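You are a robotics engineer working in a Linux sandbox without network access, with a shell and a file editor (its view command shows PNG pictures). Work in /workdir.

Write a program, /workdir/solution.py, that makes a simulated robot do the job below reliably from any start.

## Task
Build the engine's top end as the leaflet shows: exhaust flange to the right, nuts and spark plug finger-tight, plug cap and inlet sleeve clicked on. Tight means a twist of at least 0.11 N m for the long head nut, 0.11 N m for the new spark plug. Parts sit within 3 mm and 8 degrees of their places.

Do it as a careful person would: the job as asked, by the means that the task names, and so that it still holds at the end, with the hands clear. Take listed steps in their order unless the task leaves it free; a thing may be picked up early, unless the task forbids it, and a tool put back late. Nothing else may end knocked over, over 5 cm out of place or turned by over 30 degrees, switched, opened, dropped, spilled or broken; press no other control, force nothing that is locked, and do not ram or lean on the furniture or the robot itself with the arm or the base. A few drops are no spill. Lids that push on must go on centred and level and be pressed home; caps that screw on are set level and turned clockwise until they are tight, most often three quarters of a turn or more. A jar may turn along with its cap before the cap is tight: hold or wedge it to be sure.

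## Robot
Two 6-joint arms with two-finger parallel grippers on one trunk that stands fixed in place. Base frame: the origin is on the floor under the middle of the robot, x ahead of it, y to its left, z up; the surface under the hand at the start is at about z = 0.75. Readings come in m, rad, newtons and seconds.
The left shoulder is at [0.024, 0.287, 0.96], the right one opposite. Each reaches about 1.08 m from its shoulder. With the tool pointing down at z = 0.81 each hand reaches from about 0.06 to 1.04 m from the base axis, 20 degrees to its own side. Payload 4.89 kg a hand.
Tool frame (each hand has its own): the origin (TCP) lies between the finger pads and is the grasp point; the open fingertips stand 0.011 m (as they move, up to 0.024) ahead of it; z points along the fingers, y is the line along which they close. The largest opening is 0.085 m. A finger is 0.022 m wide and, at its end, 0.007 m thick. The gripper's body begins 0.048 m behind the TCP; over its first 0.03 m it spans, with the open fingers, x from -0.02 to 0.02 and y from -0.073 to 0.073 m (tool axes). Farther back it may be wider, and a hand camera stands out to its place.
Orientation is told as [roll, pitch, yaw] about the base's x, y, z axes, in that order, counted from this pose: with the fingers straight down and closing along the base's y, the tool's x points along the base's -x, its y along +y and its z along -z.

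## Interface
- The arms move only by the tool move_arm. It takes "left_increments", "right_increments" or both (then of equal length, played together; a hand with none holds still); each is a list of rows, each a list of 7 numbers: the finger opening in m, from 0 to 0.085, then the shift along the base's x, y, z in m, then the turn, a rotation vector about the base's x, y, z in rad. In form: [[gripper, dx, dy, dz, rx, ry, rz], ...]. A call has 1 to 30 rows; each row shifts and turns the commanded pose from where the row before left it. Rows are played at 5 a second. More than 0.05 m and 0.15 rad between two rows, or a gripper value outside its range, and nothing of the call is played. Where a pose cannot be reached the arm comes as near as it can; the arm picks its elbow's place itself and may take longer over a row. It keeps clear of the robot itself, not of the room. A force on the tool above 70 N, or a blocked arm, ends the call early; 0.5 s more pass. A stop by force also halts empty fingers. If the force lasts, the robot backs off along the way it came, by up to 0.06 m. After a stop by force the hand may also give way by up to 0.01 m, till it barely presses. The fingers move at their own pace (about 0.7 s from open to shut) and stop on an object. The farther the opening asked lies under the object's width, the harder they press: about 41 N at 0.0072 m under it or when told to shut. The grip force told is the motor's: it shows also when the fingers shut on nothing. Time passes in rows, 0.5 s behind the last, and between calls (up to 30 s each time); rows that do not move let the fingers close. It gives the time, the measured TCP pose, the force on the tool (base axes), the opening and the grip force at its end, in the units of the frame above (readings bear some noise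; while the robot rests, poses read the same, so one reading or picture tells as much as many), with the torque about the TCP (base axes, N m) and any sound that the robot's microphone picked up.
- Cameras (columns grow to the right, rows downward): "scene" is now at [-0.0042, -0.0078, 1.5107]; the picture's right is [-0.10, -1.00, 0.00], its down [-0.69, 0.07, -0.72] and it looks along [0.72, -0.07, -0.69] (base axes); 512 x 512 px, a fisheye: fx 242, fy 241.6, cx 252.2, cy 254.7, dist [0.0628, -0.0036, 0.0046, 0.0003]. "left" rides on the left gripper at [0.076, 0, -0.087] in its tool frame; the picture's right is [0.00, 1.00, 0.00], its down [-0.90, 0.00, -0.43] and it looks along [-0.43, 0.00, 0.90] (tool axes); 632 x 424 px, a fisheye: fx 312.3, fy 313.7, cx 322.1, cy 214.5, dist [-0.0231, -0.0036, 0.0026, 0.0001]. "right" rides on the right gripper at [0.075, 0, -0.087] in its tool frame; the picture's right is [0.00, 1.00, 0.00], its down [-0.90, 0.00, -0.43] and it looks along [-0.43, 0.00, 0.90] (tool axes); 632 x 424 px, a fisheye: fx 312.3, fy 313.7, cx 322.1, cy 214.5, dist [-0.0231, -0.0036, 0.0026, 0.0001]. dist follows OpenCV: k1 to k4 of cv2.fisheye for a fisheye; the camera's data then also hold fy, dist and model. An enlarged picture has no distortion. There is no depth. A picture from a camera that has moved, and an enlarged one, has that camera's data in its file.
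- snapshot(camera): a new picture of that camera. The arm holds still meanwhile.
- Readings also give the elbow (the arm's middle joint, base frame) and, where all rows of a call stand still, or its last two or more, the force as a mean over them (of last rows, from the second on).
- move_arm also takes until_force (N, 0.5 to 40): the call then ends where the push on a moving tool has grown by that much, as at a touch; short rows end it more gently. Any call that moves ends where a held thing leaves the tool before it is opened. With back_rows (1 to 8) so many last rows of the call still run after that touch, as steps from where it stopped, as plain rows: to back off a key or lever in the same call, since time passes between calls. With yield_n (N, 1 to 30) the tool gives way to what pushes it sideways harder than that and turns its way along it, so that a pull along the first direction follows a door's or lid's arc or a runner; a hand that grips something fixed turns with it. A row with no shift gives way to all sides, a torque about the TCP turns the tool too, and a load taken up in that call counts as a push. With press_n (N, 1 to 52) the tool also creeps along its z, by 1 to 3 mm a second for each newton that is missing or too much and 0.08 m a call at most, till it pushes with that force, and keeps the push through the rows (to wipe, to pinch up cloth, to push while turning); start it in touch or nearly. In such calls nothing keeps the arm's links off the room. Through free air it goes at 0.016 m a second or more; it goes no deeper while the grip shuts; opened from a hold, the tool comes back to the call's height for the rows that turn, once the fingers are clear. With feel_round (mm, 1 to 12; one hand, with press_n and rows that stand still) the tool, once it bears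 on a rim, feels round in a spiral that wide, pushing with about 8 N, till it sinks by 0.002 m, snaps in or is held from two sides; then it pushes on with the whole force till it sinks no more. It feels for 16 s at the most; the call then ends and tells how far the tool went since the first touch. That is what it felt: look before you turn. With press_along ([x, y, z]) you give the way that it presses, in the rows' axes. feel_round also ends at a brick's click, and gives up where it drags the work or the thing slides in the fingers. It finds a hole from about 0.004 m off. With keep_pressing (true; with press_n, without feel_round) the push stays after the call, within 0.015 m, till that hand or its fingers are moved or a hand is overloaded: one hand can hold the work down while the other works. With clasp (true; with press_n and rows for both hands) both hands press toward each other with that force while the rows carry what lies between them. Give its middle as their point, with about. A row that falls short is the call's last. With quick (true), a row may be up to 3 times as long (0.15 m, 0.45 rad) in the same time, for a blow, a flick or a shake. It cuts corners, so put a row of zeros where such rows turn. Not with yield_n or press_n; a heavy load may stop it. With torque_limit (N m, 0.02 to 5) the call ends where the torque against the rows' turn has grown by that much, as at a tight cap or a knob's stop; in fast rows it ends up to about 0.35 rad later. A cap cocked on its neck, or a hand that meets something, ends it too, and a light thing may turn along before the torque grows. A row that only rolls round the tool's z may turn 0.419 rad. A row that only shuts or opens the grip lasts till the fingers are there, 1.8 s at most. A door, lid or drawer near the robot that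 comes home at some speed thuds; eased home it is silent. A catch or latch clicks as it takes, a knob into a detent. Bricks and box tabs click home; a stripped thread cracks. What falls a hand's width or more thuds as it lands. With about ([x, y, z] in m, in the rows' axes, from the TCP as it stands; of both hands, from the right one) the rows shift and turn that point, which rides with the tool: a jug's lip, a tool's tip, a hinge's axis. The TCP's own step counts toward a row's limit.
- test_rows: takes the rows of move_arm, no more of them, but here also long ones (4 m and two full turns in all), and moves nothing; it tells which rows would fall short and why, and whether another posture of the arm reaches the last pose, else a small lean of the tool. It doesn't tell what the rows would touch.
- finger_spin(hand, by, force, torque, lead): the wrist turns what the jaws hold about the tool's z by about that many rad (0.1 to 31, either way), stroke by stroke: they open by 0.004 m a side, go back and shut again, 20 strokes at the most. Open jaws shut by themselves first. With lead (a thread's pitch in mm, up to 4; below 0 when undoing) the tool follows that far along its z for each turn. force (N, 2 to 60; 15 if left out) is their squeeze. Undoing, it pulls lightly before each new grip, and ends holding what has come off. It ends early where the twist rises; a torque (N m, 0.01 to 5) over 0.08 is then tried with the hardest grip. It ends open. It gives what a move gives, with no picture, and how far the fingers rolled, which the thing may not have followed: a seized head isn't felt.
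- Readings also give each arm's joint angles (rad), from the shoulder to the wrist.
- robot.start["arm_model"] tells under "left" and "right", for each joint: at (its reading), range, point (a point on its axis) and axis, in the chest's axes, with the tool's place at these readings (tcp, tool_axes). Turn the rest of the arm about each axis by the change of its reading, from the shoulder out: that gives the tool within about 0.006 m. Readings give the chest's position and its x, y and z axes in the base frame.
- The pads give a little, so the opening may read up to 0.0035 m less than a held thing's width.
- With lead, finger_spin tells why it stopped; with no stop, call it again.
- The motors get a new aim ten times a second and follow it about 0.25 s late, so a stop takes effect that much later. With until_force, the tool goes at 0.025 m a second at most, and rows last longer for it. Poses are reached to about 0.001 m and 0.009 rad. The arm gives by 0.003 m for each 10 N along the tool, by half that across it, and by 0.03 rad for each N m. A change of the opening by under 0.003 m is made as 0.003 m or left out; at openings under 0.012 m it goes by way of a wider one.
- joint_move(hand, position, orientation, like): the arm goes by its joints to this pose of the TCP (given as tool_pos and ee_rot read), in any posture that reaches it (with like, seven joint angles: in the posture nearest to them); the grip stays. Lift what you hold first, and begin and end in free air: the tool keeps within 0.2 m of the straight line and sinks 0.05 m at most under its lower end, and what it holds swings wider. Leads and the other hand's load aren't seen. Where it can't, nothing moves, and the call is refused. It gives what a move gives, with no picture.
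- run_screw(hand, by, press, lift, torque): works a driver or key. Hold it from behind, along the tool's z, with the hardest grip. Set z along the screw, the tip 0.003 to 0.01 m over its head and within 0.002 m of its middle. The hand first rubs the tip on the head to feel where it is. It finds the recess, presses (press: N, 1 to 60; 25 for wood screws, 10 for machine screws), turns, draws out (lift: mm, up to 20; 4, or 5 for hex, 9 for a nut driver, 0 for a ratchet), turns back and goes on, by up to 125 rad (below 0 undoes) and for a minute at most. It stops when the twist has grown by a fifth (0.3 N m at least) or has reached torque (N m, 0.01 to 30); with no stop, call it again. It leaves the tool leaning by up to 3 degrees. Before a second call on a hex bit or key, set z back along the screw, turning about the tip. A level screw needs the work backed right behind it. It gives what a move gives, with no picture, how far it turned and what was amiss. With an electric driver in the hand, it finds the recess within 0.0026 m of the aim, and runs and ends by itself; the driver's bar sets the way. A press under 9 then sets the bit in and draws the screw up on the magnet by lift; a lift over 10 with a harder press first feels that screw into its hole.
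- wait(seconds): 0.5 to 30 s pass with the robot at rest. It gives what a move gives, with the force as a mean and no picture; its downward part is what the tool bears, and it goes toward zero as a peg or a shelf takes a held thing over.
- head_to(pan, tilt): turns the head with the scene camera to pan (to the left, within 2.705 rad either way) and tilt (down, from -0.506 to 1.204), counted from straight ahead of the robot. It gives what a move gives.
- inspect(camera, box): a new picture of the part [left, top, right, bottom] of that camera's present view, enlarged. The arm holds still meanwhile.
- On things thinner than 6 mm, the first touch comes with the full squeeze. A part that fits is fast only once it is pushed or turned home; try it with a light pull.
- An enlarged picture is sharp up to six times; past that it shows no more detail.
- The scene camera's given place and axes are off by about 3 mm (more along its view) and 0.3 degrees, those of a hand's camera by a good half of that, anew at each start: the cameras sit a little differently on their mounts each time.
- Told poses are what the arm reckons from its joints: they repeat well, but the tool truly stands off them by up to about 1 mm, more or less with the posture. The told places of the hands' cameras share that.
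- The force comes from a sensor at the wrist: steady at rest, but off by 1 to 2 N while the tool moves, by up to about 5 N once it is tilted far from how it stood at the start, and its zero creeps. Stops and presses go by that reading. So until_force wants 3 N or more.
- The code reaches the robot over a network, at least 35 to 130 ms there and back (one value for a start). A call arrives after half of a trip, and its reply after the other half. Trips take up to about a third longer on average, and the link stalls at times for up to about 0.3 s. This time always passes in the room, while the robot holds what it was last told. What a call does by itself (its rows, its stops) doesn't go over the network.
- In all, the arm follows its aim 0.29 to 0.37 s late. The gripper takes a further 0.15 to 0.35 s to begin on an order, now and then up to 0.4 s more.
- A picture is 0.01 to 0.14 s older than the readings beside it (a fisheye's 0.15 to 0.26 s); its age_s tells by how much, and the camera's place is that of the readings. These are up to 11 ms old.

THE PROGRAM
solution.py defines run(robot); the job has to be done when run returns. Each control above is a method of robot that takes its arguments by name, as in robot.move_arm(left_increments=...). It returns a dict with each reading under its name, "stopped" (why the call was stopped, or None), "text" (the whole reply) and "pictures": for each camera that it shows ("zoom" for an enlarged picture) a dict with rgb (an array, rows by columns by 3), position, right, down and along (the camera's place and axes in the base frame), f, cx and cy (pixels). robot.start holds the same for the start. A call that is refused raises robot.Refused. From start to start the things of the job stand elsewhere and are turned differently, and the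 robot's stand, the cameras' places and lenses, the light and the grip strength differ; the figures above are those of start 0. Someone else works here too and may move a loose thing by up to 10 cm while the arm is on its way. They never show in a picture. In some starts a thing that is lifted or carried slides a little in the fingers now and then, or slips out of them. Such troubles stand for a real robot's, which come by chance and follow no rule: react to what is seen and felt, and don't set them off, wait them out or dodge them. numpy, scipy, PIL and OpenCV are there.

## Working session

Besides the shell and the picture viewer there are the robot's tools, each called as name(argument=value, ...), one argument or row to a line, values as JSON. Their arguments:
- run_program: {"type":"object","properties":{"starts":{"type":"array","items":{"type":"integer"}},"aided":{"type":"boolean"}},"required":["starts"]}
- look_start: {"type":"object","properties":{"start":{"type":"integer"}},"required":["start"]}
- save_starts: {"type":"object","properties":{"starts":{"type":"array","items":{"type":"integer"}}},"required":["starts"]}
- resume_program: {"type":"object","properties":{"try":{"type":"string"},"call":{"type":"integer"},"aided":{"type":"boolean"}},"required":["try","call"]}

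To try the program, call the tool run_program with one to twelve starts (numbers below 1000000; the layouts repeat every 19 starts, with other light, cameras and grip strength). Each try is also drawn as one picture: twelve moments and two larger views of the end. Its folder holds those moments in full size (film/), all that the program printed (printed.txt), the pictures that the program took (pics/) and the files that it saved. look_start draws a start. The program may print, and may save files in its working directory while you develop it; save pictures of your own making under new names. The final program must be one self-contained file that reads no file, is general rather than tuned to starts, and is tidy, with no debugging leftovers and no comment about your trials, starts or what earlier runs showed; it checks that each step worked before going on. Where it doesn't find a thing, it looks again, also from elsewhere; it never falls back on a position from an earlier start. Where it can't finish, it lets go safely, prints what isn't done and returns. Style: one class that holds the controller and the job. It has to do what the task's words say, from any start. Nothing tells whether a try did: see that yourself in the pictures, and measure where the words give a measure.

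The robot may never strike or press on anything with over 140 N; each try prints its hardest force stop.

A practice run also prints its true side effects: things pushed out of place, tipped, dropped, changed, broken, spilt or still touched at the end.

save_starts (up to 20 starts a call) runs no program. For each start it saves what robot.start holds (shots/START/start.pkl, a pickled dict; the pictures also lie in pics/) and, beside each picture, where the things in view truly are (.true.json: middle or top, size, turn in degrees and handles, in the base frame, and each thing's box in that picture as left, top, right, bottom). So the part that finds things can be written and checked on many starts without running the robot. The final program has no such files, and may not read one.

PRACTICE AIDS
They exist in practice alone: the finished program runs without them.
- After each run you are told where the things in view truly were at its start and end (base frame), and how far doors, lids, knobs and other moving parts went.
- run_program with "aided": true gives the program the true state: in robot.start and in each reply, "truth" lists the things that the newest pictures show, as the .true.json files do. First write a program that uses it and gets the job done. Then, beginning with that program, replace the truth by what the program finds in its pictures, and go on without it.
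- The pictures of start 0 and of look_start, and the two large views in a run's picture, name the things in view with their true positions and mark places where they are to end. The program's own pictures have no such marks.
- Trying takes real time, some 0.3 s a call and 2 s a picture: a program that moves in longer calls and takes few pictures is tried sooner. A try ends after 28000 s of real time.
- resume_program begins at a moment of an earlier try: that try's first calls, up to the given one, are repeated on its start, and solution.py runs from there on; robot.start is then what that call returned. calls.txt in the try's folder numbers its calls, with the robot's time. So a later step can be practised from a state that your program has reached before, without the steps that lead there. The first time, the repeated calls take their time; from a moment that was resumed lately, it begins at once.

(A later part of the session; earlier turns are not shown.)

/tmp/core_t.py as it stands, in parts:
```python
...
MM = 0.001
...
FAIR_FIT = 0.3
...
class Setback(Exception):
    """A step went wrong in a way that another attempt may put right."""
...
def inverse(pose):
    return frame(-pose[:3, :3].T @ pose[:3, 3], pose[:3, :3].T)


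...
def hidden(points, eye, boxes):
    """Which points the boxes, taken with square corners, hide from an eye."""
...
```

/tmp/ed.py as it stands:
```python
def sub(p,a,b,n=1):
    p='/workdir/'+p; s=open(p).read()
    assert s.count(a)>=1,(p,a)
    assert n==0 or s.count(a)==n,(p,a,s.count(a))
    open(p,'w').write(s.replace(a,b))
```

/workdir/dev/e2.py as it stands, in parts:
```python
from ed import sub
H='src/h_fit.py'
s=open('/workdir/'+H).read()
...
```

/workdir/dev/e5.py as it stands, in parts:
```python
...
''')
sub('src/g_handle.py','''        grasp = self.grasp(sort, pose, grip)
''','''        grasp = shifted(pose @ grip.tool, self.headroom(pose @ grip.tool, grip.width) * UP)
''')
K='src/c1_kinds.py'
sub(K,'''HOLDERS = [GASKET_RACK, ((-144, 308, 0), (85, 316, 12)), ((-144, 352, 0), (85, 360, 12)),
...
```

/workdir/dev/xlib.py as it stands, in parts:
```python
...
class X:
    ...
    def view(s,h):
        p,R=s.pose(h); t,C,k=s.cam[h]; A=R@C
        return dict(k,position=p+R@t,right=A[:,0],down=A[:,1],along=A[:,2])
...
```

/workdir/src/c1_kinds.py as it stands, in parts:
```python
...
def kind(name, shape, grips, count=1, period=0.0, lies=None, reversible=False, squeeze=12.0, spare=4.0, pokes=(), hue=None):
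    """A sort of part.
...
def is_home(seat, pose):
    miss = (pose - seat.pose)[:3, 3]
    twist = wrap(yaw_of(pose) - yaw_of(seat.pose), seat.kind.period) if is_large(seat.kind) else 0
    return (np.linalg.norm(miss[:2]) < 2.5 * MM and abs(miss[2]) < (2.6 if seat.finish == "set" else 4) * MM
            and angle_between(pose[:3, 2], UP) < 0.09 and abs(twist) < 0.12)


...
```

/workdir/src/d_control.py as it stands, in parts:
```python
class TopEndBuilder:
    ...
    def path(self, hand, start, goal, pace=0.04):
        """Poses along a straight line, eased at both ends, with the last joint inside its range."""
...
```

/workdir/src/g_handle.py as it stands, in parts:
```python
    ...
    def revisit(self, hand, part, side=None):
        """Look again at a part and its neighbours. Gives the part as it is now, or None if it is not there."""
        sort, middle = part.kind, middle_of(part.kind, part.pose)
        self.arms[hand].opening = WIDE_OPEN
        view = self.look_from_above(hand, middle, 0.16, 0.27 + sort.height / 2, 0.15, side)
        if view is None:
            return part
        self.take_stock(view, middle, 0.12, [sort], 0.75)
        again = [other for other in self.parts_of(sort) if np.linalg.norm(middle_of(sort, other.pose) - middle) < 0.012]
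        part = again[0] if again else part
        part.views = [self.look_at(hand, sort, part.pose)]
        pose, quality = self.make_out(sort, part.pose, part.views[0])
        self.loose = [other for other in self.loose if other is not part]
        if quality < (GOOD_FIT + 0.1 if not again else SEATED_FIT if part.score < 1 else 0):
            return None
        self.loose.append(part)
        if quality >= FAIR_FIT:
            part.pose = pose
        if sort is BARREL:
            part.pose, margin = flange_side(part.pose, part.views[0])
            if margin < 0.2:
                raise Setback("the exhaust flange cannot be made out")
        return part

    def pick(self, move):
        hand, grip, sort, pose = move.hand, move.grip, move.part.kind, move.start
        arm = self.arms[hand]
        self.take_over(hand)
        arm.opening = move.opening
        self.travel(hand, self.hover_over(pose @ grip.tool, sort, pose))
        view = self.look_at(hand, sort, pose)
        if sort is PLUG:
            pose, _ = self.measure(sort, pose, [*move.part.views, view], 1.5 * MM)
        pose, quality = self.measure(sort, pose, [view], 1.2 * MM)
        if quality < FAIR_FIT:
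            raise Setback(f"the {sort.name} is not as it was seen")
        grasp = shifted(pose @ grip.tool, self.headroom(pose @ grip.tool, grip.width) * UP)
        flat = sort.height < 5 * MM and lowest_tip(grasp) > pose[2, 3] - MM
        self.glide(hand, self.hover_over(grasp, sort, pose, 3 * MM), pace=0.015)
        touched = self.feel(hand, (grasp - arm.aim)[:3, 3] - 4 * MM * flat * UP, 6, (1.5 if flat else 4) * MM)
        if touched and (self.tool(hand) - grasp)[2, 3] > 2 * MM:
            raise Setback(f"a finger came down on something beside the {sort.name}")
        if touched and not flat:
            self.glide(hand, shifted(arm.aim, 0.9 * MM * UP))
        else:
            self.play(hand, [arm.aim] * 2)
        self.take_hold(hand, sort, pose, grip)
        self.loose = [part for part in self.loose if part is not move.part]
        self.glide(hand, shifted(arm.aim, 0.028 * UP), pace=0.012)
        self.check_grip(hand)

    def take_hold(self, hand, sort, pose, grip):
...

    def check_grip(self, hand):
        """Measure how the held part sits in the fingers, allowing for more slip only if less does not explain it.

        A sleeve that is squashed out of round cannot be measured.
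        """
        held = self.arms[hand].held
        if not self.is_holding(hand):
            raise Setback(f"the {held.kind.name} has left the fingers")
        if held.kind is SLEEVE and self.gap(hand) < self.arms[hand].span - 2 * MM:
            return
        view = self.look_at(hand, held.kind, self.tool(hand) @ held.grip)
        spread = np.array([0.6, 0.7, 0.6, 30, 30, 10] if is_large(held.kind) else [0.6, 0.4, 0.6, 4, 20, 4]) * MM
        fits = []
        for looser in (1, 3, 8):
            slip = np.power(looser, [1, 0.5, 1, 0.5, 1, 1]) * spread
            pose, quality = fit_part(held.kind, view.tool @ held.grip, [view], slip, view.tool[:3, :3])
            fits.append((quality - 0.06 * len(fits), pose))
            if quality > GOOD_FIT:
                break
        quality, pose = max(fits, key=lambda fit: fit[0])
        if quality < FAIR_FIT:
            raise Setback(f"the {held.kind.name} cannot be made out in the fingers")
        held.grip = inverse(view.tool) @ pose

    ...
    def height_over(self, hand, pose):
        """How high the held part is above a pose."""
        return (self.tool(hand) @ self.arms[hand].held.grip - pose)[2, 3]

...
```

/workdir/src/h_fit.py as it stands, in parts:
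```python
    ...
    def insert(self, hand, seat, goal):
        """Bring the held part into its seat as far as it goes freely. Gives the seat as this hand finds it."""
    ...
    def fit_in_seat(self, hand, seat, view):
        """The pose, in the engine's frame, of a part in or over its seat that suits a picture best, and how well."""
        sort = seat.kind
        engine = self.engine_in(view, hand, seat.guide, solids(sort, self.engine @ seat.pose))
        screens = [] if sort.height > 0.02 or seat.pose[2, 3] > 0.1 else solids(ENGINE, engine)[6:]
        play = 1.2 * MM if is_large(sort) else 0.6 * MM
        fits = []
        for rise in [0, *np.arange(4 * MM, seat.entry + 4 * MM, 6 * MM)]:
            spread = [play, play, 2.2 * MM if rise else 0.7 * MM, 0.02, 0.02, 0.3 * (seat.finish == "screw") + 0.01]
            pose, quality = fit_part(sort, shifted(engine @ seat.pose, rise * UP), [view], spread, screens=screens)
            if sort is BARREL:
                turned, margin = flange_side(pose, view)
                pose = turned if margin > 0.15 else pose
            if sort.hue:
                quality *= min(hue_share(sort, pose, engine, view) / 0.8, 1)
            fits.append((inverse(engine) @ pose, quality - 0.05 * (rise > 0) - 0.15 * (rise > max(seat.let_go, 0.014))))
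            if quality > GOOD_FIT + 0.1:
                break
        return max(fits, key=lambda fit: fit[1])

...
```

```bash
cd /workdir; cat src/c2_find.py src/e1_station.py src/e2_survey.py
```

```text
# ---------------------------------------------------------------- finding things on the bench
# A tone is a colour relative to the bench's blue: warmth, greenness and lightness, each with its
# tolerance. That holds under any light and for any camera. Wood half counts as bench, and glare as glossy.

TONE_AXES = np.array([[1, -0.5, 1 / 3], [0, 1, 1 / 3], [-1, -0.5, 1 / 3]], np.float32)
TONES = {"bench": ((0.02, 0, 0), (0.12, 0.05, 0.9)), "steel": ((0.35, 0, 0.15), (0.17, 0.05, 0.7)),
         "white": ((0.33, 0, 0.5), (0.2, 0.05, 0.35)), "dark": ((0.35, 0, -0.6), (0.14, 0.05, 0.4)),
         "brass": ((0.72, 0.17, 0), (0.3, 0.08, 0.9)), "orange": ((1.3, 0.12, 0), (0.5, 0.12, 0.8)),
         "copper": ((1.15, 0.01, 0), (0.4, 0.07, 0.8)), "red": ((1.25, -0.38, -0.3), (0.45, 0.15, 0.8)),
         "green": ((0.27, 0.27, 0), (0.15, 0.09, 0.6)), "glossy": ((1.1, 0.02, 0), (0.45, 0.07, 0.8)),
         "wood": ((0.88, 0.09, 0), (0.25, 0.07, 0.7))}


def plan_of(view, centre, half, step):
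    """A picture as a map of the bench round a point, with a layer for each tone and edge direction."""
    points = plan_grid(frame(centre), half, step)
    colours = sample(view, project(view, points))
    logs = np.log(colours + 0.04)
    tones = logs @ TONE_AXES
    cool = abs(tones[..., 0] - np.nanpercentile(tones[..., 0], 15)) < 0.1
    tones -= np.median(tones[cool], axis=0)
    layers = [np.exp(-0.5 * (((tones - mean) / spread) ** 2).sum(-1)) for mean, spread in TONES.values()]
    layers[0] = np.maximum(layers[0], 0.5 * layers[-1])
    layers[-2] = np.maximum(layers[-2], 0.8 * (colours[..., 0] > 0.96))
    across, along = (cv2.Sobel(logs, cv2.CV_32F, *order, scale=0.25) for order in ((0, 1), (1, 0)))
    for angle in np.arange(8) * np.pi / 8:
        square_on, sideways = (np.linalg.norm(across * np.cos(a) + along * np.sin(a), axis=-1) for a in (angle + np.pi / 2, angle))
        layers.append(cv2.dilate(np.nan_to_num(np.tanh(np.maximum(square_on - sideways, 0) / 0.3)), np.ones((2, 2))))
    layers = np.nan_to_num(np.array(layers, np.float32))
    layers[:, [0, -1]] = layers[:, :, [0, -1]] = 0
    return SimpleNamespace(layers=layers, origin=points[0, 0], step=step, eye=view.pose[:3, 3], centre=centre, half=half)


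def blank_out(plan, boxes):
    """Wipe from a plan what the boxes hide."""
    points = plan_grid(frame(plan.centre), plan.half, 2 * MM)
    clear = ~hidden(points.reshape(-1, 3), plan.eye, boxes).reshape(points.shape[:2])
    plan.layers *= cv2.resize(clear.astype(np.float32), plan.layers.shape[1:])


def template(sort, pose, yaws, **spots):
    """How a thing looks from above in a pose over the origin: its edges, and spots (mm) of each tone."""
    view = SimpleNamespace(pose=frame([0, 0, 2]), fingers=[])
    edges = placed(pose, seen_edges(sort, pose, view))
    edges = edges[abs(edges[:, 5]) < 0.5]
    return SimpleNamespace(kind=sort, pose=pose, yaws=np.array(yaws), edges=edges[::1 + len(edges) // 90],
                           spots=[(list(TONES).index(tone), carry(pose, at[:, :3] * MM)) for tone, at in spots.items()])


def layer_values(plan, layers, points, places, yaw):
    """A plan's values under a template's points, for each place of the template."""
    enlarged = (plan.eye[2] - plan.origin[2]) / (plan.eye[2] - plan.origin[2] - points[:, 2:])
    at = places[:, None, :2] + (points @ turn(UP * yaw).T)[:, :2] - plan.eye[:2]
    cells = np.clip(np.rint((plan.eye[:2] + at * enlarged - plan.origin[:2]) / plan.step), 0, plan.layers.shape[1] - 1).astype(int)
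    return plan.layers[layers, cells[..., 0], cells[..., 1]]


def tone_match(plan, pattern, places, yaw):
    shares = [layer_values(plan, layer, points, places, yaw).mean(1) for layer, points in pattern.spots]
    return np.prod(shares, axis=0) ** (1 / len(shares))


def edge_match(plan, pattern, places, yaw):
    directions = np.rint((np.arctan2(pattern.edges[:, 4], pattern.edges[:, 3]) + yaw) * 8 / np.pi).astype(int) % 8
    return layer_values(plan, len(TONES) + directions, pattern.edges[:, :3], places, yaw).mean(1)


def matches(plan, pattern, reach, count):
    """The best poses of a template within reach of the plan's centre, with their scores."""
    def scores(places, yaws):
        return np.array([tone_match(plan, pattern, places, yaw) * edge_match(plan, pattern, places, yaw) for yaw in yaws])

    places = plan_grid(frame(plan.centre), reach, plan.step * (1 if len(pattern.yaws) == 1 else 2)).reshape(-1, 3)
    layer, points = pattern.spots[0]
    hue = np.max([layer_values(plan, layer, points[::2], places, yaw).mean(1) for yaw in pattern.yaws[::9]], axis=0)
    best = np.argsort(-hue)[:30000 // len(pattern.yaws[::3])]
    places = places[best[hue[best] > 0.15]]
    rough, found = scores(places, pattern.yaws[::3]).max(0), []
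    while len(found) < count and rough.max(initial=0) > 0.08:
        seed = places[rough.argmax()]
        rough[np.linalg.norm(places - seed, axis=1) < 0.8 * pattern.kind.radius] = 0
        near = plan_grid(frame(seed), 3 * plan.step, plan.step).reshape(-1, 3)
        fine = scores(near, pattern.yaws)
        yaw, place = np.unravel_index(fine.argmax(), fine.shape)
        found.append((float(fine.max()), upright(near[place], pattern.yaws[yaw]) @ pattern.pose))
    return sorted(found, key=lambda match: -match[0])


def degrees(start, stop, step):
    return np.radians(np.arange(start, stop, step))


def stripes(x, ys, low, high, count=4):
    """Spots along z on the upper side of a part that lies down."""
    return np.vstack([line([x, side * y, low], [x, side * y, high], count=count) for y in ys for side in (-1, 1)])


def standing(sort, rest=0, holder=None, usual=True, fair=0.36, **spots):
    """The template of an upright part, on the bench or at a height in its holder. A match counts from the score fair."""
    yaws = degrees(0, np.degrees(sort.period) - 1, 2.5) if sort.period else [0.0]
    return SimpleNamespace(**vars(template(sort, frame(rest * MM * UP), yaws, **spots)), holder=holder, usual=usual, fair=fair)


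def laid(sort, usual=True, fair=0.36, **spots):
    """The template of a part on its side, with the bench all round it."""
    out, length = sort.high[0] / MM + 3.5, sort.height / MM
    rim = np.vstack([stripes(0, [out], 0, length), *[line([0, -3, z], [0, 3, z], count=3) for z in (-4.5, length + 4.5)]])
    pattern = template(sort, lying([-sort.height / 2, 0, sort.lies_at], 0), degrees(0, 180 if sort.reversible else 360, 4), **spots, bench=rim)
    return SimpleNamespace(**vars(pattern), holder=None, usual=usual, fair=fair)


def propped(tilt, side):
    """The template of a washer that leans on one side of its rail."""
    pose = frame(WASHER.high[0] * np.sin(tilt) * UP, turn([-side * tilt, 0, 0]))
    middle = np.mean(WASHER_RAIL, axis=0)[1] + 14 * side
    beside = (WASHER_RAIL[0][0], middle - 3, 0), (WASHER_RAIL[1][0], middle + 3, 3)
    return SimpleNamespace(**vars(template(WASHER, pose, [0.0], steel=ring(7, 2.4, count=12))), holder=beside, usual=False, fair=0.4)


def sheet_shape():
    found = line([0, 212, 0], [0, -212, 0], count=40), line([0, -212, 0], [120, -212, 0]), line([120, 212, 0], [0, 212, 0])
    return dict(edges=lambda eye: np.vstack(found), inside=lambda points: points[:, 2] < -9, solids=[((0, -212, -8), (304, 212, 2), 0)])


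SHEET = kind("leaflet", sheet_shape(), [])
SHEET_LOOK = template(SHEET, frame(axes=turn([0, -np.radians(61), 0])), degrees(-21, 22, 1.5),
                      white=np.vstack([line([x, -200, 0], [x, 200, 0], count=20) for x in (12, 70)]),
                      bench=np.vstack([line([-12, -230, 0], [-12, 230, 0]), *[line([0, y, 0], [30, y, 0], count=4) for y in (-230, 230)]]))
ENGINE_LOOK = template(ENGINE, frame(), degrees(-12, 13, 2),
                       orange=np.vstack([line([-95, side * 30, 4], [-95, side * 88, 4], count=6) for side in (-1, 1)]
                                        + [line([-20, side * 80, 4], [20, side * 80, 4], count=4) for side in (-1, 1)]),
                       steel=ring(15, 110, count=6))
WEBS = np.vstack([ring(37, 1.5, count=3, arc=(a - 0.5, a + 0.5)) for a in degrees(0, 360, 90)])
PART_LOOKS = [
    standing(FOOT_GASKET, 12, GASKET_RACK, green=WEBS),
    standing(HEAD_GASKET, 12, GASKET_RACK, fair=0.56, glossy=WEBS),
    standing(BARREL, fair=0.45, white=WEBS + [0, 0, 68.5, 0, 0, 0, 0], copper=line([64, -8, 49], [64, 8, 49], count=4)),
    standing(HEAD, steel=ring(42, 15, count=16), bench=ring(72, 12, count=16)),
    standing(FOOT_GASKET, usual=False, green=WEBS),
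    standing(HEAD_GASKET, usual=False, glossy=WEBS, bench=ring(20, count=8)),
    standing(WASHER, 12, WASHER_RAIL, white=ring(7, 2.4, count=12), wood=ring(1.5, count=4)),
    standing(PLUG, 6, PLUG_BLOCK, white=ring(4.5, 59, count=12), steel=ring(8.5, 27, count=12)),
    laid(CAP, red=np.vstack([stripes(7, [3, 7.5], 1, 34), stripes(4, [3], 37, 45, 2)])),
    standing(CAP, fair=0.4, red=np.vstack([ring(3, 46, count=4), ring(8, 35, count=12)]), bench=ring(15, 35, count=12)),
    laid(PLUG, white=stripes(5, [2], 29, 57), dark=stripes(6, [2, 4], 2, 11, 2)),
    standing(PLUG, usual=False, white=ring(4.5, 59, count=12), steel=ring(8.5, 27, count=12), bench=ring(17, 22, count=12)),
    standing(SLEEVE, dark=ring(15.5, 32, count=16), bench=ring(24, 25, count=16)),
    laid(SLEEVE, usual=False, dark=stripes(13, [3, 8, 13], 11, 20)),
    laid(NUT, brass=stripes(4, [2, 5.5], 1, 23)),
    standing(NUT, fair=0.28, brass=np.vstack([ring(5.6, 24, count=12), ring(2, 24, count=4)]), bench=ring(12, 20, count=12)),
    standing(WASHER, usual=False, fair=0.4, steel=ring(7, 2.4, count=12), bench=np.vstack([ring(2, count=6), ring(13, count=8)])),
    *[propped(tilt, side) for tilt in (0.25, 0.65) for side in (-1, 1)],
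    standing(DOWEL, fair=0.52, steel=ring(5, 16, count=12), bench=ring(8.5, 14, count=12)),
    laid(DOWEL, usual=False, fair=0.45, steel=stripes(5, [1, 4], 1, 15))]


def hue_share(sort, pose, engine, view):
    """How much of a gasket on the engine has its colour, judged against the top of the piston."""
    def tones(points):
        return (np.log(sample(view, project(view, points[None])) + 0.04) @ TONE_AXES)[0, :, sort.hue[0]]

    webs = carry(pose, WEBS[:, :3] * MM)
    webs = webs[in_picture(view, webs) & ~hidden(webs, view.pose[:3, 3], [*view.fingers, *solids(ENGINE, engine)[7:]])]
    steel = np.median(tones(carry(engine, ring(8, 110, count=8)[:, :3] * MM)))
    return float(np.mean(tones(webs) - steel > sort.hue[1])) if len(webs) else 0.0


def sighting(sort, pose, eye, pattern=None, score=1.1):
    """A loose part as last seen; a score over 1 is a fair match."""
    return SimpleNamespace(kind=sort, pose=pose, eye=eye, pattern=pattern, score=score, views=[])


def distinct(parts):
    """Sighted parts without those that are a larger or clearer one seen again or mistaken."""
    kept = []
    for part in sorted(parts, key=lambda part: -min(part.score, 1.6 + 0.05 * part.score) * part.kind.radius ** 0.3):
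        middle = middle_of(part.kind, part.pose)
        core = carry(part.pose, [[0, 0, share * part.kind.height] for share in (0.25, 0.5, 0.75)])
        if is_large(part.kind):
            core = middle + ring(0.025, count=8)[:, :3]
        for other in kept:
            boxes = solids(other.kind, other.pose)
            same = other.kind is part.kind and np.linalg.norm((middle_of(other.kind, other.pose) - middle)[:2]) < part.kind.high[0]
            if same or box_distances(core, boxes).min() < 2 * MM or hidden(middle[None], part.eye, boxes)[0]:
                break
        else:
            kept.append(part)
    return kept

    # ------------------------------------------------------------ the bench and the engine

    def obstacles(self, but=None):
        """Everything that a hand has to keep clear of, as boxes; the first is the bench."""
        parts = [part for part in self.loose + self.fitted if part is not getattr(but, "was", but)]
        return [*self.fixtures, *solids(ENGINE, self.engine), *[b for part in parts for b in solids(part.kind, part.pose)]]

    def inside_edge(self, points):
        """How far points lie behind the bench's front edge."""
        return carry(inverse(self.engine), points)[..., 0] - BENCH[0][0] * MM

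    def find_station(self):
        """Find the engine and the leaflet with the head's camera, and map the workplace round them."""
        for pan, tilt in [(None, None), (0, 0.75), (0.3, 0.75), (-0.3, 0.75), (0, 0.55)]:
            if pan is not None:
                for hand in HANDS:
                    self.glide(hand, self.parking(hand))
                self.robot.head_to(pan=pan, tilt=tilt)
            view = make_view(self.robot.snapshot(camera="scene")["pictures"]["scene"])
            engines = matches(plan_of(view, np.array([0.8, 0, BENCH_HEIGHT]), 0.6, 4 * MM), ENGINE_LOOK, 0.4, 4)
            if not engines or engines[0][0] < 0.27:
                continue
            engine = engines[0][1]
            sheets = matches(plan_of(view, carry(engine, [0.22, 0, 0]), 0.6, 4 * MM), SHEET_LOOK, 0.22, 4)
            if sheets and sheets[0][0] > 0.18:
                self.sheet = shifted(sheets[0][1], -engine[:3, 3])
                return self.move_map(engine)
        raise Unfinished("the engine and its leaflet are not in sight")

    def move_map(self, engine):
        self.engine = engine
        self.fixtures = [box(engine, *corners) for corners in [BENCH, *HOLDERS, *WALLS]] + solids(SHEET, shifted(self.sheet, engine[:3, 3]))

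    def vantage(self, hand, roll):
        """A tool pose over the engine with this turn of the wrist, drawn back until it is clear."""
        for back in np.arange(0, 0.1, 0.01):
            pose = self.pulled_in(hand, self.rolled(hand, carry(self.engine, [-back, 0, 0.225]), -UP, roll))
            if self.room(hand, pose, self.obstacles()) > 0.025:
                break
        return pose

    def calibrate(self, hand):
        """Measure the engine and the mount of the hand's camera together.

        Views of the engine at several turns of the wrist give the camera's tilt, and a view of
        the fingers gives its place.
        """
        arm = self.arms[hand]
        self.take_over(hand)
        arm.opening = 0.055
        views = []
        for roll in (-2.1, 0, 2.1):
            self.travel(hand, self.vantage(hand, roll))
            views.append(self.look(hand, carry(self.engine, [-0.01, 0, 0.09]), 0.125))
        fingers = self.look(hand, self.tool(hand)[:3, 3], 0.048)
        strips = placed(fingers.tool, finger_edges(self.gap(hand)))
        found = matches(plan_of(views[1], self.engine[:3, 3], 0.2, 1.5 * MM), ENGINE_LOOK, 0.03, 1)
        engine, correction = found[0][1] if found else self.engine, frame()
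        for reaches in ((8, 5, 3, 2), (3, 3, 2, 1.5, 1, 0.7, 0.5, 0.5)):
            rough = reaches[0] > 3
            seen = [seen_edges(ENGINE, engine, view) for view in views]
            seen = [edges[edges[:, 2] < 5 * MM] if rough else edges for edges in seen]

            def changed(values):
                return correction @ frame(values[:3], turn(values[3:6])), nudged(engine, values[6:12], np.eye(3), engine[:3, 3])

            def scene(values):
                mount, pose = changed(values)
                pairs = [(view, placed(shifted(pose, offset), edges))
                         for view, edges, offset in zip(views, seen, values[12:].reshape(-1, 3))]
                return [(remounted(view, mount), edges) for view, edges in pairs + [(fingers, strips)] * (not rough)]

            spread = [0.002] * 3 + [0.005] * 3 + [0.005] * 3 + [0.001, 0.001, 0.01] + [1e-6 if rough else 0.001] * 3 * len(views)
            values, quality = fit_edges(scene, spread, reaches, sweep=False)
            correction, engine = changed(values)
        arm.correction = arm.correction @ correction
        arm.engine = upright(carry(engine, [0, 0, 0.12]) - 0.12 * UP, yaw_of(engine))
        return quality

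    # ------------------------------------------------------------ keeping track of the loose parts

    def parts_of(self, sort):
        return [part for part in self.loose if part.kind is sort]

    def still_loose(self, sort):
        return sort.count - sum(part.kind is sort for part in self.fitted)

    def rested(self, pattern, pose, eye):
        """A sighted pose, raised along the line of sight onto what lies under it; None if it cannot be there."""
        middle = middle_of(pattern.kind, pose)
        under = (middle * [1, 1, 0] + (self.engine[2, 3] + MM) * UP)[None]
        if pattern.holder:
            return pose if box_distances(under, [box(self.engine, *pattern.holder)])[0, 0] < 2 * MM else None
        bases = self.fixtures + solids(ENGINE, self.engine)
        on_rack = is_large(pattern.kind) and box_distances(under, [box(self.engine, *GASKET_RACK)])[0, 0] < 2 * MM
        if box_distances(under - 2 * MM * UP, bases[:1])[0, 0] > 0 or (on_rack and pattern.kind.height < 5 * MM):
            return None
        level = max([b[0][2] + b[2][2] - self.engine[2, 3] for b, gap in zip(bases, box_distances(under, bases)[0]) if gap < 0], default=0)
        return shifted(pose, (eye - middle) * level / (eye - middle)[2]) if level < 5 * MM else None

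    def screens(self, view, large):
        """The boxes that may hide a large or a small part in a picture."""
        parts = self.fitted + [part for part in self.loose if is_large(part.kind) and not large]
        return (self.fixtures[1 + len(HOLDERS):] + solids(ENGINE, self.engine)[1:] + view.fingers
                + [b for part in parts for b in solids(part.kind, part.pose)])

    def take_stock(self, view, centre, reach, sought=(), lenience=1.0):
        """Bring the list of loose parts up to date with a picture. The kinds sought may lie any way."""
        eye, centre = view.pose[:3, 3], np.array([*centre[:2], self.engine[2, 3]])
        for large in (True, False):
            screens, seen = self.screens(view, large), []
            plan = plan_of(view, centre, reach + (0.08 if large else 0.04), (2 if large else 0.8) * MM)
            blank_out(plan, screens)

            def in_plain_sight(part, margin):
                middle = middle_of(part.kind, part.pose)
                rim = middle + ring(margin * part.kind.radius, count=8)[:, :3]
                return (is_large(part.kind) == large and abs(middle - centre)[:2].max() < reach + 0.01 * (1 - margin)
                        and in_picture(view, rim).all() and not hidden(rim, eye, screens).any())

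            for pattern in PART_LOOKS:
                sort = pattern.kind
                wanted = pattern.usual or sort in sought or any(part.pattern is pattern for part in self.loose)
                if not wanted or not self.still_loose(sort) or is_large(sort) != large:
                    continue
                for score, pose in matches(plan, pattern, reach, self.still_loose(sort) + 1):
                    part = sighting(sort, self.rested(pattern, pose, eye), eye, pattern, score / pattern.fair)
                    if part.score > (lenience if sort in sought else 1) and part.pose is not None and in_plain_sight(part, 0.5):
                        seen.append(part)
            self.loose = distinct(seen + [part for part in self.loose if not in_plain_sight(part, 1.3)])

    def hands_for(self, point):
        """The hands, the one on the point's side first."""
        return HANDS if point[1] > 0.04 else HANDS[::-1]

    def survey(self, sought, near, effort):
        """Look over the bench, beginning near a point, until all parts of the kinds sought are known.

        With more effort the views come from other sides and fainter matches count.
        """
        aims = carry(self.engine, [(x - 0.02 * effort, y + 0.05 * (effort % 2), 0) for x in (-0.08, 0.1 + 0.04 * effort)
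                                   for y in (0.33, 0.17, -0.06, -0.26, -0.46)]).tolist()
        aims += [[*near[:2], self.engine[2, 3]]] * (len(sought) == 1)
        while aims and any(sum(part.score > 1 for part in self.parts_of(sort)) < self.still_loose(sort) for sort in sought):
            aims.sort(key=lambda aim: np.linalg.norm(np.subtract(aim, near)) + 0.2 * ((aim[1] > 0.04) != (near[1] > 0.04)))
            near = np.array(aims.pop(0))
            for hand in self.hands_for(near):
                self.arms[hand].opening = WIDE_OPEN
                view = self.look_from_above(hand, near, 0.17, 0.35, 0.22, np.pi + [0, 0, 1.3, -1.3][effort % 4])
                if view is not None:
                    self.take_stock(view, near, 0.14, sought if effort else (), 0.75 if effort > 1 else 1)
                    break
```

```bash
cd /workdir; cat dev/harness.py dev/xbase.py dev/full.py; cat dev/rep.sh; cat dev/ed.py; ls runs | tail -20
```

```text
# ======================================================================= DEV
import pickle, time, sys, os
np.set_printoptions(precision=4,suppress=True,linewidth=170)
exec(open('/workdir/dev/show.py').read())
def why(b,hand,pose,opening=None,boxes=None):
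    a=b.arms[hand]; B=boxes or b.obstacles(); L=b.arm_balls(hand,pose)
    if L is None: return f'unreachable spare {b.spare_reach(hand,pose):.3f} roll {b.roll(hand,pose):.2f}'
    hb=hand_balls(a.opening if opening is None else opening); n=len(hb)
    if a.held: hb=np.vstack([hb,load_balls(a.held)])
    balls=np.vstack([L,np.column_stack([carry(pose,hb[:,:3]),hb[:,3]])]); D=box_distances(balls[:,:3],B)-balls[:,3:]; i,j=np.unravel_index(D.argmin(),D.shape)
    return f'room {D.min()*1000:.1f} ball {"arm%d"%i if i<len(L) else ("hand" if i-len(L)<n else "load",np.round(hb[i-len(L)]*1000))} box {j} at {np.round((B[j][0]-b.engine[:3,3])*1000)} half {np.round(B[j][2]*1000)}'
sys.path.insert(0,'/workdir')
import traceback
_fit_part=fit_part
LOG=SimpleNamespace(n=0,tag='')
def fit_part(sort,pose,views,spread,axes=np.eye(3),screens=()):
    p,q=_fit_part(sort,pose,views,spread,axes,screens); v=views[-1]; LOG.n+=1
    name=f"{LOG.n:03d}_{sort.name.split()[-1]}_{sys._getframe(1).f_code.co_name}"
    if sys._getframe(1).f_code.co_name!='fit_in_seat' or q>.25: print(f"    fit {name} q {q:.2f} d {np.round(axes.T@(middle_of(sort,p)-middle_of(sort,pose))*1000,1)} t {np.round(np.degrees(axes.T@turn_between(pose[:3,:3],p[:3,:3])),1)}")
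    if sys._getframe(1).f_code.co_name=='fit_in_seat' and q<.25: return p,q
    if not hasattr(v,'name'): v.name=name; dumpview(v,name)
    pickle.dump(dict(view=v.name,views=[getattr(w,'name',None) for w in views],kind=sort.name,start=pose,end=p,spread=spread,axes=axes,screens=list(screens),q=q),open(name+'.fit','wb'))
    return p,q
class Spy:
    def __init__(s,robot): s._r=robot; s.start=robot.start; s.Refused=robot.Refused; s.n=0
    def __getattr__(s,name):
        f=getattr(s._r,name)
        def g(**k):
            s.n+=1; r=f(**k)
            if name=='finger_spin': s.owner.reading=r; s.owner.say(k['hand'],'spin')
            return r
        return g
BY={k.name:k for k in KINDS}
class X(TopEndBuilder):
    def __init__(s,robot,state=None):
        robot=Spy(robot); robot.owner=s
        if not state: return super().__init__(robot)
        st=pickle.load(open(state,'rb')); robot.n=st.pop('calls'); s.__dict__.update(st); s.robot=robot; s.reading=robot.start; s.mishaps=[]
        for p in s.loose+s.fitted+[a.held for a in s.arms.values() if a.held]: p.kind=BY[p.kind]
        for p in s.loose: p.pattern=None if p.pattern is None else PART_LOOKS[p.pattern]
    def save(s,name):
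        st={k:v for k,v in s.__dict__.items() if k not in('robot','reading','mishaps')}; st['calls']=s.robot.n
        cp=lambda p:SimpleNamespace(**{**vars(p),'kind':p.kind.name})
        st['loose']=[cp(p) for p in s.loose]; st['fitted']=[cp(p) for p in s.fitted]
        for p in st['loose']: p.views=[]; p.pattern=None if p.pattern is None else [q is p.pattern for q in PART_LOOKS].index(True)
        st['arms']={h:SimpleNamespace(**{**vars(a),'held':a.held and cp(a.held)}) for h,a in s.arms.items()}
        pickle.dump(st,open(name+'.state','wb')); print('STATE',name,'call',s.robot.n,'clock',s.reading['clock'])
    def mm(s,p): return np.round((np.asarray(p)-s.engine[:3,3])*1000,1)
    def say(s,hand,what):
        r=s.reading; t=s.tool(hand); a=s.arms[hand]
        txt=' | '.join(l.split(';')[0] for l in r.get('text','').split('\n') if not l.startswith(('left','right','clock','chest','head'))).replace('the force on the tool changed by as much as was asked','FORCE')
        part=f" part {s.mm((t@a.held.grip)[:3,3])}" if a.held else ''
        print(f"{r['clock']:6.1f} #{s.robot.n} {hand[0]} {what}: tcp {s.mm(t[:3,3])}{part} F {np.round(s.force(hand),1)} gap {s.gap(hand)*1000:.1f}/{r[hand+'_finger_force']} {txt}")
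    def play(s,hand,poses,**o):
        r=super().play(hand,poses,**o)
        if o or r or 'sound' in s.reading['text']: s.say(hand,' '.join(f'{k}={v}' for k,v in o.items() if k!='press_along'))
        return r
    def set_jaws(s,hand,o): super().set_jaws(hand,o); s.say(hand,f'jaws {o*1000:.1f}')
    def settle(s,hand,g): super().settle(hand,g); s.say(hand,f'settled {np.round((s.tool(hand)-g)[:3,3]*1000,1)}')
    def shot(s,hand,point,radius,name):
        v=s.look(hand,np.array(point),radius); LOG.n+=1; dumpview(v,f'{LOG.n:03d}_{name}'); return v
    def travel(s,hand,goal):
        try: super().travel(hand,goal)
        except Setback as e:
            if 'no clear' in str(e): print('TRAVEL FAIL',why(s,hand,s.arms[hand].aim),'->',why(s,hand,goal))
            raise
    def take_stock(s,view,centre,reach,sought=(),lenience=1.0):
        old=list(s.loose); super().take_stock(view,centre,reach,sought,lenience); LOG.n+=1
        dumpview(view,f'{LOG.n:03d}_stock',aim=centre,engine=s.engine,sheet=s.sheet)
        mid=lambda p:middle_of(p.kind,p.pose)
        d=lambda p:f"{p.kind.name.split()[-1]}{'L'*is_lying(p.pose)}{s.mm(mid(p))[:2].round().astype(int).tolist()}{p.score:.1f}"
        new=lambda A,B:[d(p) for p in A if not any(q.kind is p.kind and np.linalg.norm(mid(p)-mid(q))<.006 for q in B)]
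        print(f"    stock {LOG.n:03d} at {s.mm(centre)[:2].round()} +",*new(s.loose,old),'-',*new(old,s.loose))
    def pick(s,m):
        print(f"  pick {m.part.kind.name} {m.hand} at {s.mm(middle_of(m.part.kind,m.start))} lean {np.degrees(angle_between((m.start@m.grip.tool)[:3,2],-UP)):.0f} w {m.grip.width*1000:.0f}/{m.opening*1000:.0f} cost {m.cost:.1f} ->",'seat' if m.fits else (s.mm(m.goal[:3,3]),'L'*is_lying(m.goal)))
        super().pick(m)
    def find_in_seat(s,hand,seat):
        f=super().find_in_seat(hand,seat)
        print('  SEAT',seat.kind.name,None if f is None else (np.round((f-seat.pose)[:3,3]*1000,1),round(np.degrees(angle_between(f[:3,2],UP)),1))); return f
    def install(s,seat):
        s.save(f'n{len(s.fitted)}'); print('=====',len(s.fitted),seat.kind.name); super().install(seat)
    def calibrate(s,hand):
        q=super().calibrate(hand); print('cal',hand,round(q,2),s.arms[hand].engine[:3,3]); return q
def run(robot):
    X(robot).build()
#!/bin/bash
# rep.sh RUNPREFIX : short report of dev runs
for d in /workdir/runs/$1*; do echo "#### $d"; grep -n "Trying\|While\|Stopped\|Not done\|is built\|Traceback\|Error\|TRAVEL\|SEAT.*None" $d/printed.txt | cut -c1-220; grep -c "  pick" $d/printed.txt; done
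def sub(p,a,b,n=1):
    p='/workdir/'+p; s=open(p).read()
    assert s.count(a)>=1,(p,a)
    assert n==0 or s.count(a)==n,(p,a,s.count(a))
    open(p,'w').write(s.replace(a,b))
034_start20
034_start25
035_start27
035_start30
035_start31
035_start33
036_start30
036_start38
036_start39
036_start42
036_start43
036_start45
036_start47
036_start48
037_start25
037_start39
037_start42
038_start25
038_start39
038_start42
```

```bash
cd /workdir; python3 - <<'E'
import glob,re,collections
D=collections.defaultdict(list)
for f in sorted(glob.glob('runs/03[356]*/printed.txt')):
    buf=[]
    for l in open(f):
        if 'fit_in_seat' in l:
            m=re.search(r'q ([\d.]+) d (\[.*?\])',l); buf.append(m.group(1))
        if 'SEAT' in l:
            k=l.split('(')[0].split()[-1]
            D[k].append((f[5:16],buf,l.strip()[l.strip().find('('):].replace('array','').replace('np.float64','')))
            buf=[]
for k,v in D.items():
    print(k,len(v))
    for x in v:
        if len(x[1])>1: print('   ',x)
E
```

```text
dowel 32
    ('033_start20', ['0.62', '0.49', '0.31', '0.31', '0.58', '0.45', '0.33'], '(([0.1, 0.3, 0.1]), (0.2))')
    ('033_start25', ['0.64', '0.61', '0.30', '0.32', '0.44', '0.38'], '(([0.1, 0. , 0. ]), (0.1))')
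    ('035_start27', ['0.51', '0.45', '0.45', '0.43', '0.37', '0.47', '0.39', '0.27', '0.26', '0.64', '0.76'], '(([-0.1, -0.4,  1.2]), (0.3))')
    ('035_start30', ['0.61', '0.65', '0.34', '0.30', '0.33', '0.50', '0.49', '0.26'], '(([ 0. ,  0.1, -0. ]), (0.1))')
    ('035_start30', ['0.43', '0.50', '0.28', '0.57', '0.49', '0.33', '0.66'], '(([-0.4, -0.1,  0.2]), (0.3))')
    ('035_start31', ['0.64', '0.43', '0.27', '0.52', '0.45', '0.35'], '(([ 0.2, -0.1, -0.2]), (0.2))')
    ('035_start33', ['0.57', '0.69'], '(([-0.3,  0.3,  1.4]), (0.3))')
    ('036_start30', ['0.63', '0.67'], '(([-0.1,  0.2, -0.1]), (0.1))')
    ('036_start30', ['0.48', '0.51', '0.32', '0.59', '0.53', '0.25', '0.58', '0.46', '0.70'], '(([-0.3, -0.1,  0.1]), (0.2))')
    ('036_start38', ['0.63', '0.66'], '(([0.2, 0. , 0.1]), (0.1))')
    ('036_start38', ['0.44', '0.60', '0.38', '0.30', '0.71', '0.61', '0.58', '0.44', '0.29', '0.39', '0.31', '0.34', '0.52'], '(([-0.1,  0. ,  0.1]), (0.1))')
    ('036_start39', ['0.38', '0.45', '0.27', '0.56', '0.59', '0.41', '0.32', '0.39', '0.72'], '(([-0.2,  0.2,  0.1]), (0.2))')
    ('036_start42', ['0.58', '0.57', '0.27', '0.28', '0.50', '0.48'], '(([-0.1,  0. , -0. ]), (0.1))')
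    ('036_start42', ['0.61', '0.65', '0.27', '0.28', '0.51', '0.45', '0.33'], '(([-0.3, -0.2,  0.1]), (0.2))')
    ('036_start45', ['0.50', '0.63', '0.29', '0.46', '0.40'], '(([-0.5,  0.2,  1. ]), (0.3))')
    ('036_start47', ['0.60', '0.67'], '(([-0.2,  0.3,  1.4]), (0.3))')
    ('036_start47', ['0.50', '0.44', '0.36', '0.30', '0.56', '0.36', '0.31', '0.46', '0.36', '0.55', '0.56', '0.54', '0.46', '0.31', '0.69'], '(([0. , 0.2, 0.1]), (0.1))')
    ('036_start48', ['0.50', '0.57', '0.29', '0.50', '0.35', '0.36', '0.30', '0.63', '0.66'], '(([-0.4, -0. ,  0.2]), (0.3))')
gasket 31
    ('035_start31', ['0.34', '0.36', '0.42', '0.43', '0.42', '0.55', '0.57', '0.53', '0.50', '0.43', '0.34', '0.31', '0.33', '0.29', '0.53', '0.52', '0.52', '0.58', '0.46', '0.38', '0.26', '0.31', '0.32'], '(([-1.6, -0.9, -0.1]), (0.4))')
barrel 16
head 14
    ('033_start22', ['0.65', '0.65', '0.65'], '(([ 0.1,  0. , -0.1]), (0.3))')
    ('036_start39', ['0.65', '0.68'], '(([0.1, 0.1, 0.3]), (0.4))')
    ('036_start42', ['0.62', '0.63', '0.64'], '(([0.1, 0. , 0.3]), (0.6))')
    ('036_start43', ['0.61', '0.62', '0.64'], '(([0.2, 0.3, 0.3]), (0.6))')
    ('036_start48', ['0.56', '0.57', '0.55'], '(([0.3, 0.3, 0.3]), (0.1))')
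washer 57
    ('033_start20', ['0.64', '0.62', '0.28', '0.29'], '(([ 0. ,  0.1, -0.1]), (0.2))')
    ('033_start20', ['0.64', '0.63', '0.61', '0.34'], '(([ 0.1, -0.1,  0.1]), (0.1))')
    ('033_start21', ['0.63', '0.63', '0.59', '0.31'], '(([ 0. , -0.2,  0. ]), (0.1))')
    ('033_start21', ['0.61', '0.61', '0.54', '0.27'], '(([ 0.5, -0.6,  0.4]), (0.2))')
    ('033_start21', ['0.64', '0.65'], '(([-0.4,  0. , -0.3]), (0.1))')
    ('033_start21', ['0.63', '0.71'], '(([0.5, 0.1, 2.3]), (0.1))')
    ('033_start22', ['0.65', '0.62', '0.30', '0.27'], '(([-0.1,  0. , -0.1]), (0.1))')
    ('033_start22', ['0.59', '0.62', '0.50'], '(([-0.2,  0.5,  0.3]), (0.0))')
    ('033_start25', ['0.55', '0.54', '0.48', '0.33'], '(([ 0.2, -0.8,  0.2]), (0.1))')
    ('033_start25', ['0.57', '0.49', '0.53', '0.34'], '(([ 0.3, -0.5,  0.3]), (0.2))')
    ('035_start27', ['0.54', '0.52', '0.49', '0.61', '0.58', '0.57'], '(([ 0.3, -0.5,  0.2]), (0.0))')
    ('035_start27', ['0.42', '0.44', '0.45', '0.55', '0.59', '0.60'], '(([-0.2, -0.3, -0. ]), (0.2))')
    ('035_start27', ['0.62', '0.56', '0.39'], '(([-0.5,  0.5, -0. ]), (0.1))')
    ('035_start27', ['0.59', '0.48', '0.48'], '(([0. , 0.5, 0.1]), (0.2))')
    ('035_start31', ['0.57', '0.59', '0.31'], '(([-0.3,  0.2, -0. ]), (0.1))')
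    ('035_start31', ['0.64', '0.62', '0.68'], '(([ 0.1,  0.1, -0. ]), (0.2))')
    ('035_start31', ['0.54', '0.58', '0.57', '0.56', '0.51', '0.46'], '(([0.4, 0.2, 0.1]), (0.1))')
    ('035_start33', ['0.65', '0.58', '0.57'], '(([-0.1, -0.8,  0.2]), (0.2))')
    ('035_start33', ['0.57', '0.58', '0.59', '0.27'], '(([ 0.1, -0.9,  0.4]), (0.2))')
    ('035_start33', ['0.62', '0.60', '0.62', '0.25'], '(([-0.1,  0.2,  0. ]), (0.1))')
    ('035_start33', ['0.52', '0.59', '0.58', '0.64', '0.67'], '(([-0. ,  0.5,  0.1]), (0.1))')
    ('036_start38', ['0.65', '0.62', '0.32', '0.34'], '(([ 0.2, -0.3,  0. ]), (0.0))')
    ('036_start38', ['0.63', '0.63', '0.59', '0.38'], '(([ 0.2, -0.6,  0.3]), (0.1))')
    ('036_start39', ['0.62', '0.56', '0.56', '0.27'], '(([ 0.3, -0.8,  0.4]), (0.1))')
    ('036_start39', ['0.62', '0.56', '0.50', '0.29'], '(([-0.1,  0.4,  0. ]), (0.1))')
    ('036_start39', ['0.60', '0.59', '0.59', '0.25'], '(([-0.7,  0.5,  0.5]), (0.2))')
    ('036_start42', ['0.52', '0.50', '0.43', '0.27', '0.62', '0.51', '0.54', '0.26'], '(([-0. , -0.7,  0.4]), (0.2))')
    ('036_start42', ['0.57', '0.50', '0.49'], '(([ 0.2, -0.4,  0.2]), (0.2))')
    ('036_start42', ['0.60', '0.57', '0.47'], '(([-0.1,  0.2,  0.1]), (0.1))')
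    ('036_start43', ['0.63', '0.67'], '(([-0.1, -0.5,  0.2]), (0.1))')
    ('036_start43', ['0.49', '0.50', '0.46', '0.63', '0.62', '0.72'], '(([0.9, 0.6, 2.6]), (0.1))')
    ('036_start43', ['0.48', '0.51', '0.49', '0.62', '0.62', '0.66'], '(([ 0.2, -0.4, -0. ]), (0.1))')
    ('036_start45', ['0.63', '0.55', '0.50', '0.30'], '(([-0.2, -0.6,  0.3]), (0.0))')
    ('036_start45', ['0.54', '0.52', '0.28', '0.32', '0.69'], '(([-0.2,  0.2, -0.1]), (0.2))')
    ('036_start45', ['0.62', '0.69'], '(([-0.9,  0.2,  1.4]), (0.1))')
    ('036_start47', ['0.62', '0.59', '0.45'], '(([0.2, 0.6, 0.1]), (0.2))')
    ('036_start47', ['0.61', '0.60', '0.56'], '(([0.2, 0.1, 0. ]), (0.2))')
    ('036_start47', ['0.61', '0.61', '0.54', '0.32'], '(([-0.1,  0.5,  0.1]), (0.1))')
    ('036_start48', ['0.62', '0.57', '0.56', '0.29'], '(([-0.6, -0.4,  0.3]), (0.2))')
    ('036_start48', ['0.65', '0.67'], '(([ 0. , -0.1, -0. ]), (0.1))')
    ('036_start48', ['0.62', '0.66'], '(([-0.1,  0.7,  0.3]), (0.1))')
nut 56
    ('033_start21', ['0.64', '0.67'], '(([ 0.4, -0.5,  0.4]), (0.4))')
    ('033_start22', ['0.60', '0.65'], '(([ 0.5, -0.1,  0.2]), (0.2))')
    ('033_start22', ['0.63', '0.65'], '(([0. , 0.4, 0.1]), (0.1))')
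    ('035_start31', ['0.64', '0.62', '0.30', '0.31'], '(([ 0.2, -0.1,  0. ]), (0.1))')
    ('035_start33', ['0.61', '0.64', '0.60', '0.36'], '(([0.6, 0. , 0.2]), (0.4))')
    ('035_start33', ['0.64', '0.69'], '(([ 0.1, -0.3,  2.1]), (0.3))')
    ('036_start42', ['0.48', '0.67'], '(([-0.1,  0.2,  1.3]), (0.5))')
    ('036_start42', ['0.44', '0.47', '0.41', '0.29', '0.80'], '(([-0.6,  0.1,  0.1]), (0.1))')
    ('036_start47', ['0.59', '0.60', '0.63', '0.26'], '(([0.5, 0. , 0.3]), (0.5))')
    ('036_start47', ['0.57', '0.65', '0.63'], '(([ 0.2, -0.3,  1.7]), (0.4))')
plug 13
    ('036_start42', ['0.59', '0.69'], '(([-0. , -0. ,  1.3]), (0.9))')
cap 26
sleeve 26
    ('035_start31', ['0.63', '0.61', '0.59'], '(([0.6, 0. , 0.2]), (0.4))')
    ('035_start33', ['0.64', '0.67'], '(([1.1, 0.2, 0.3]), (0.4))')
    ('035_start33', ['0.62', '0.65'], '(([ 0.4, -0. ,  0.2]), (0.5))')
    ('036_start42', ['0.64', '0.63', '0.58'], '(([ 0.4, -0. , -0. ]), (0.6))')
    ('036_start43', ['0.63', '0.70'], '(([-0.1, -0.3,  1.9]), (0.8))')
```

```bash
cd /workdir; python3 - <<'E'
import sys; sys.path.insert(0,'/workdir/dev')
from ed import sub
sub('src/h_fit.py',"quality - 0.05 * (rise > 0) - 0.15 * (rise > max(seat.let_go, 0.014))","quality - 0.1 * (rise > 0) - 0.1 * (rise > max(seat.let_go, 0.014))")
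sub('src/c1_kinds.py','(2.6 if seat.finish == "set" else 4) * MM','(3 if seat.finish == "set" else 4) * MM')
sub('src/g_handle.py','''    def check_grip(self, hand):
        """Measure how the held part sits in the fingers, allowing for more slip only if less does not explain it.

        A sleeve that is squashed out of round cannot be measured.
        """''','''    def check_grip(self, hand, in_seat=False):
        """Measure how the held part sits in the fingers, allowing for more slip only if less does not explain it.

        A sleeve that is squashed out of round cannot be measured, and a part in its seat may be too much hidden.
        """''')
sub('src/g_handle.py','''        if quality < FAIR_FIT:
            raise Setback(f"the {held.kind.name} cannot be made out in the fingers")
        held.grip = inverse(view.tool) @ pose''','''        if quality >= FAIR_FIT:
            held.grip = inverse(view.tool) @ pose
        elif not in_seat:
            raise Setback(f"the {held.kind.name} cannot be made out in the fingers")''')
sub('src/h_fit.py','''                self.check_grip(hand)
                if self.height_over(hand, pose) < height + 3 * MM:''','''                self.check_grip(hand, in_seat=True)
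                if self.height_over(hand, pose) < height + 3 * MM:''')
E
./build.sh dev/full.py; df -h /workdir | tail -1; du -sh runs
```

```text
2046 solution.py
/dev/vda        252G   11G   72G  13% /
8.5G	runs
```

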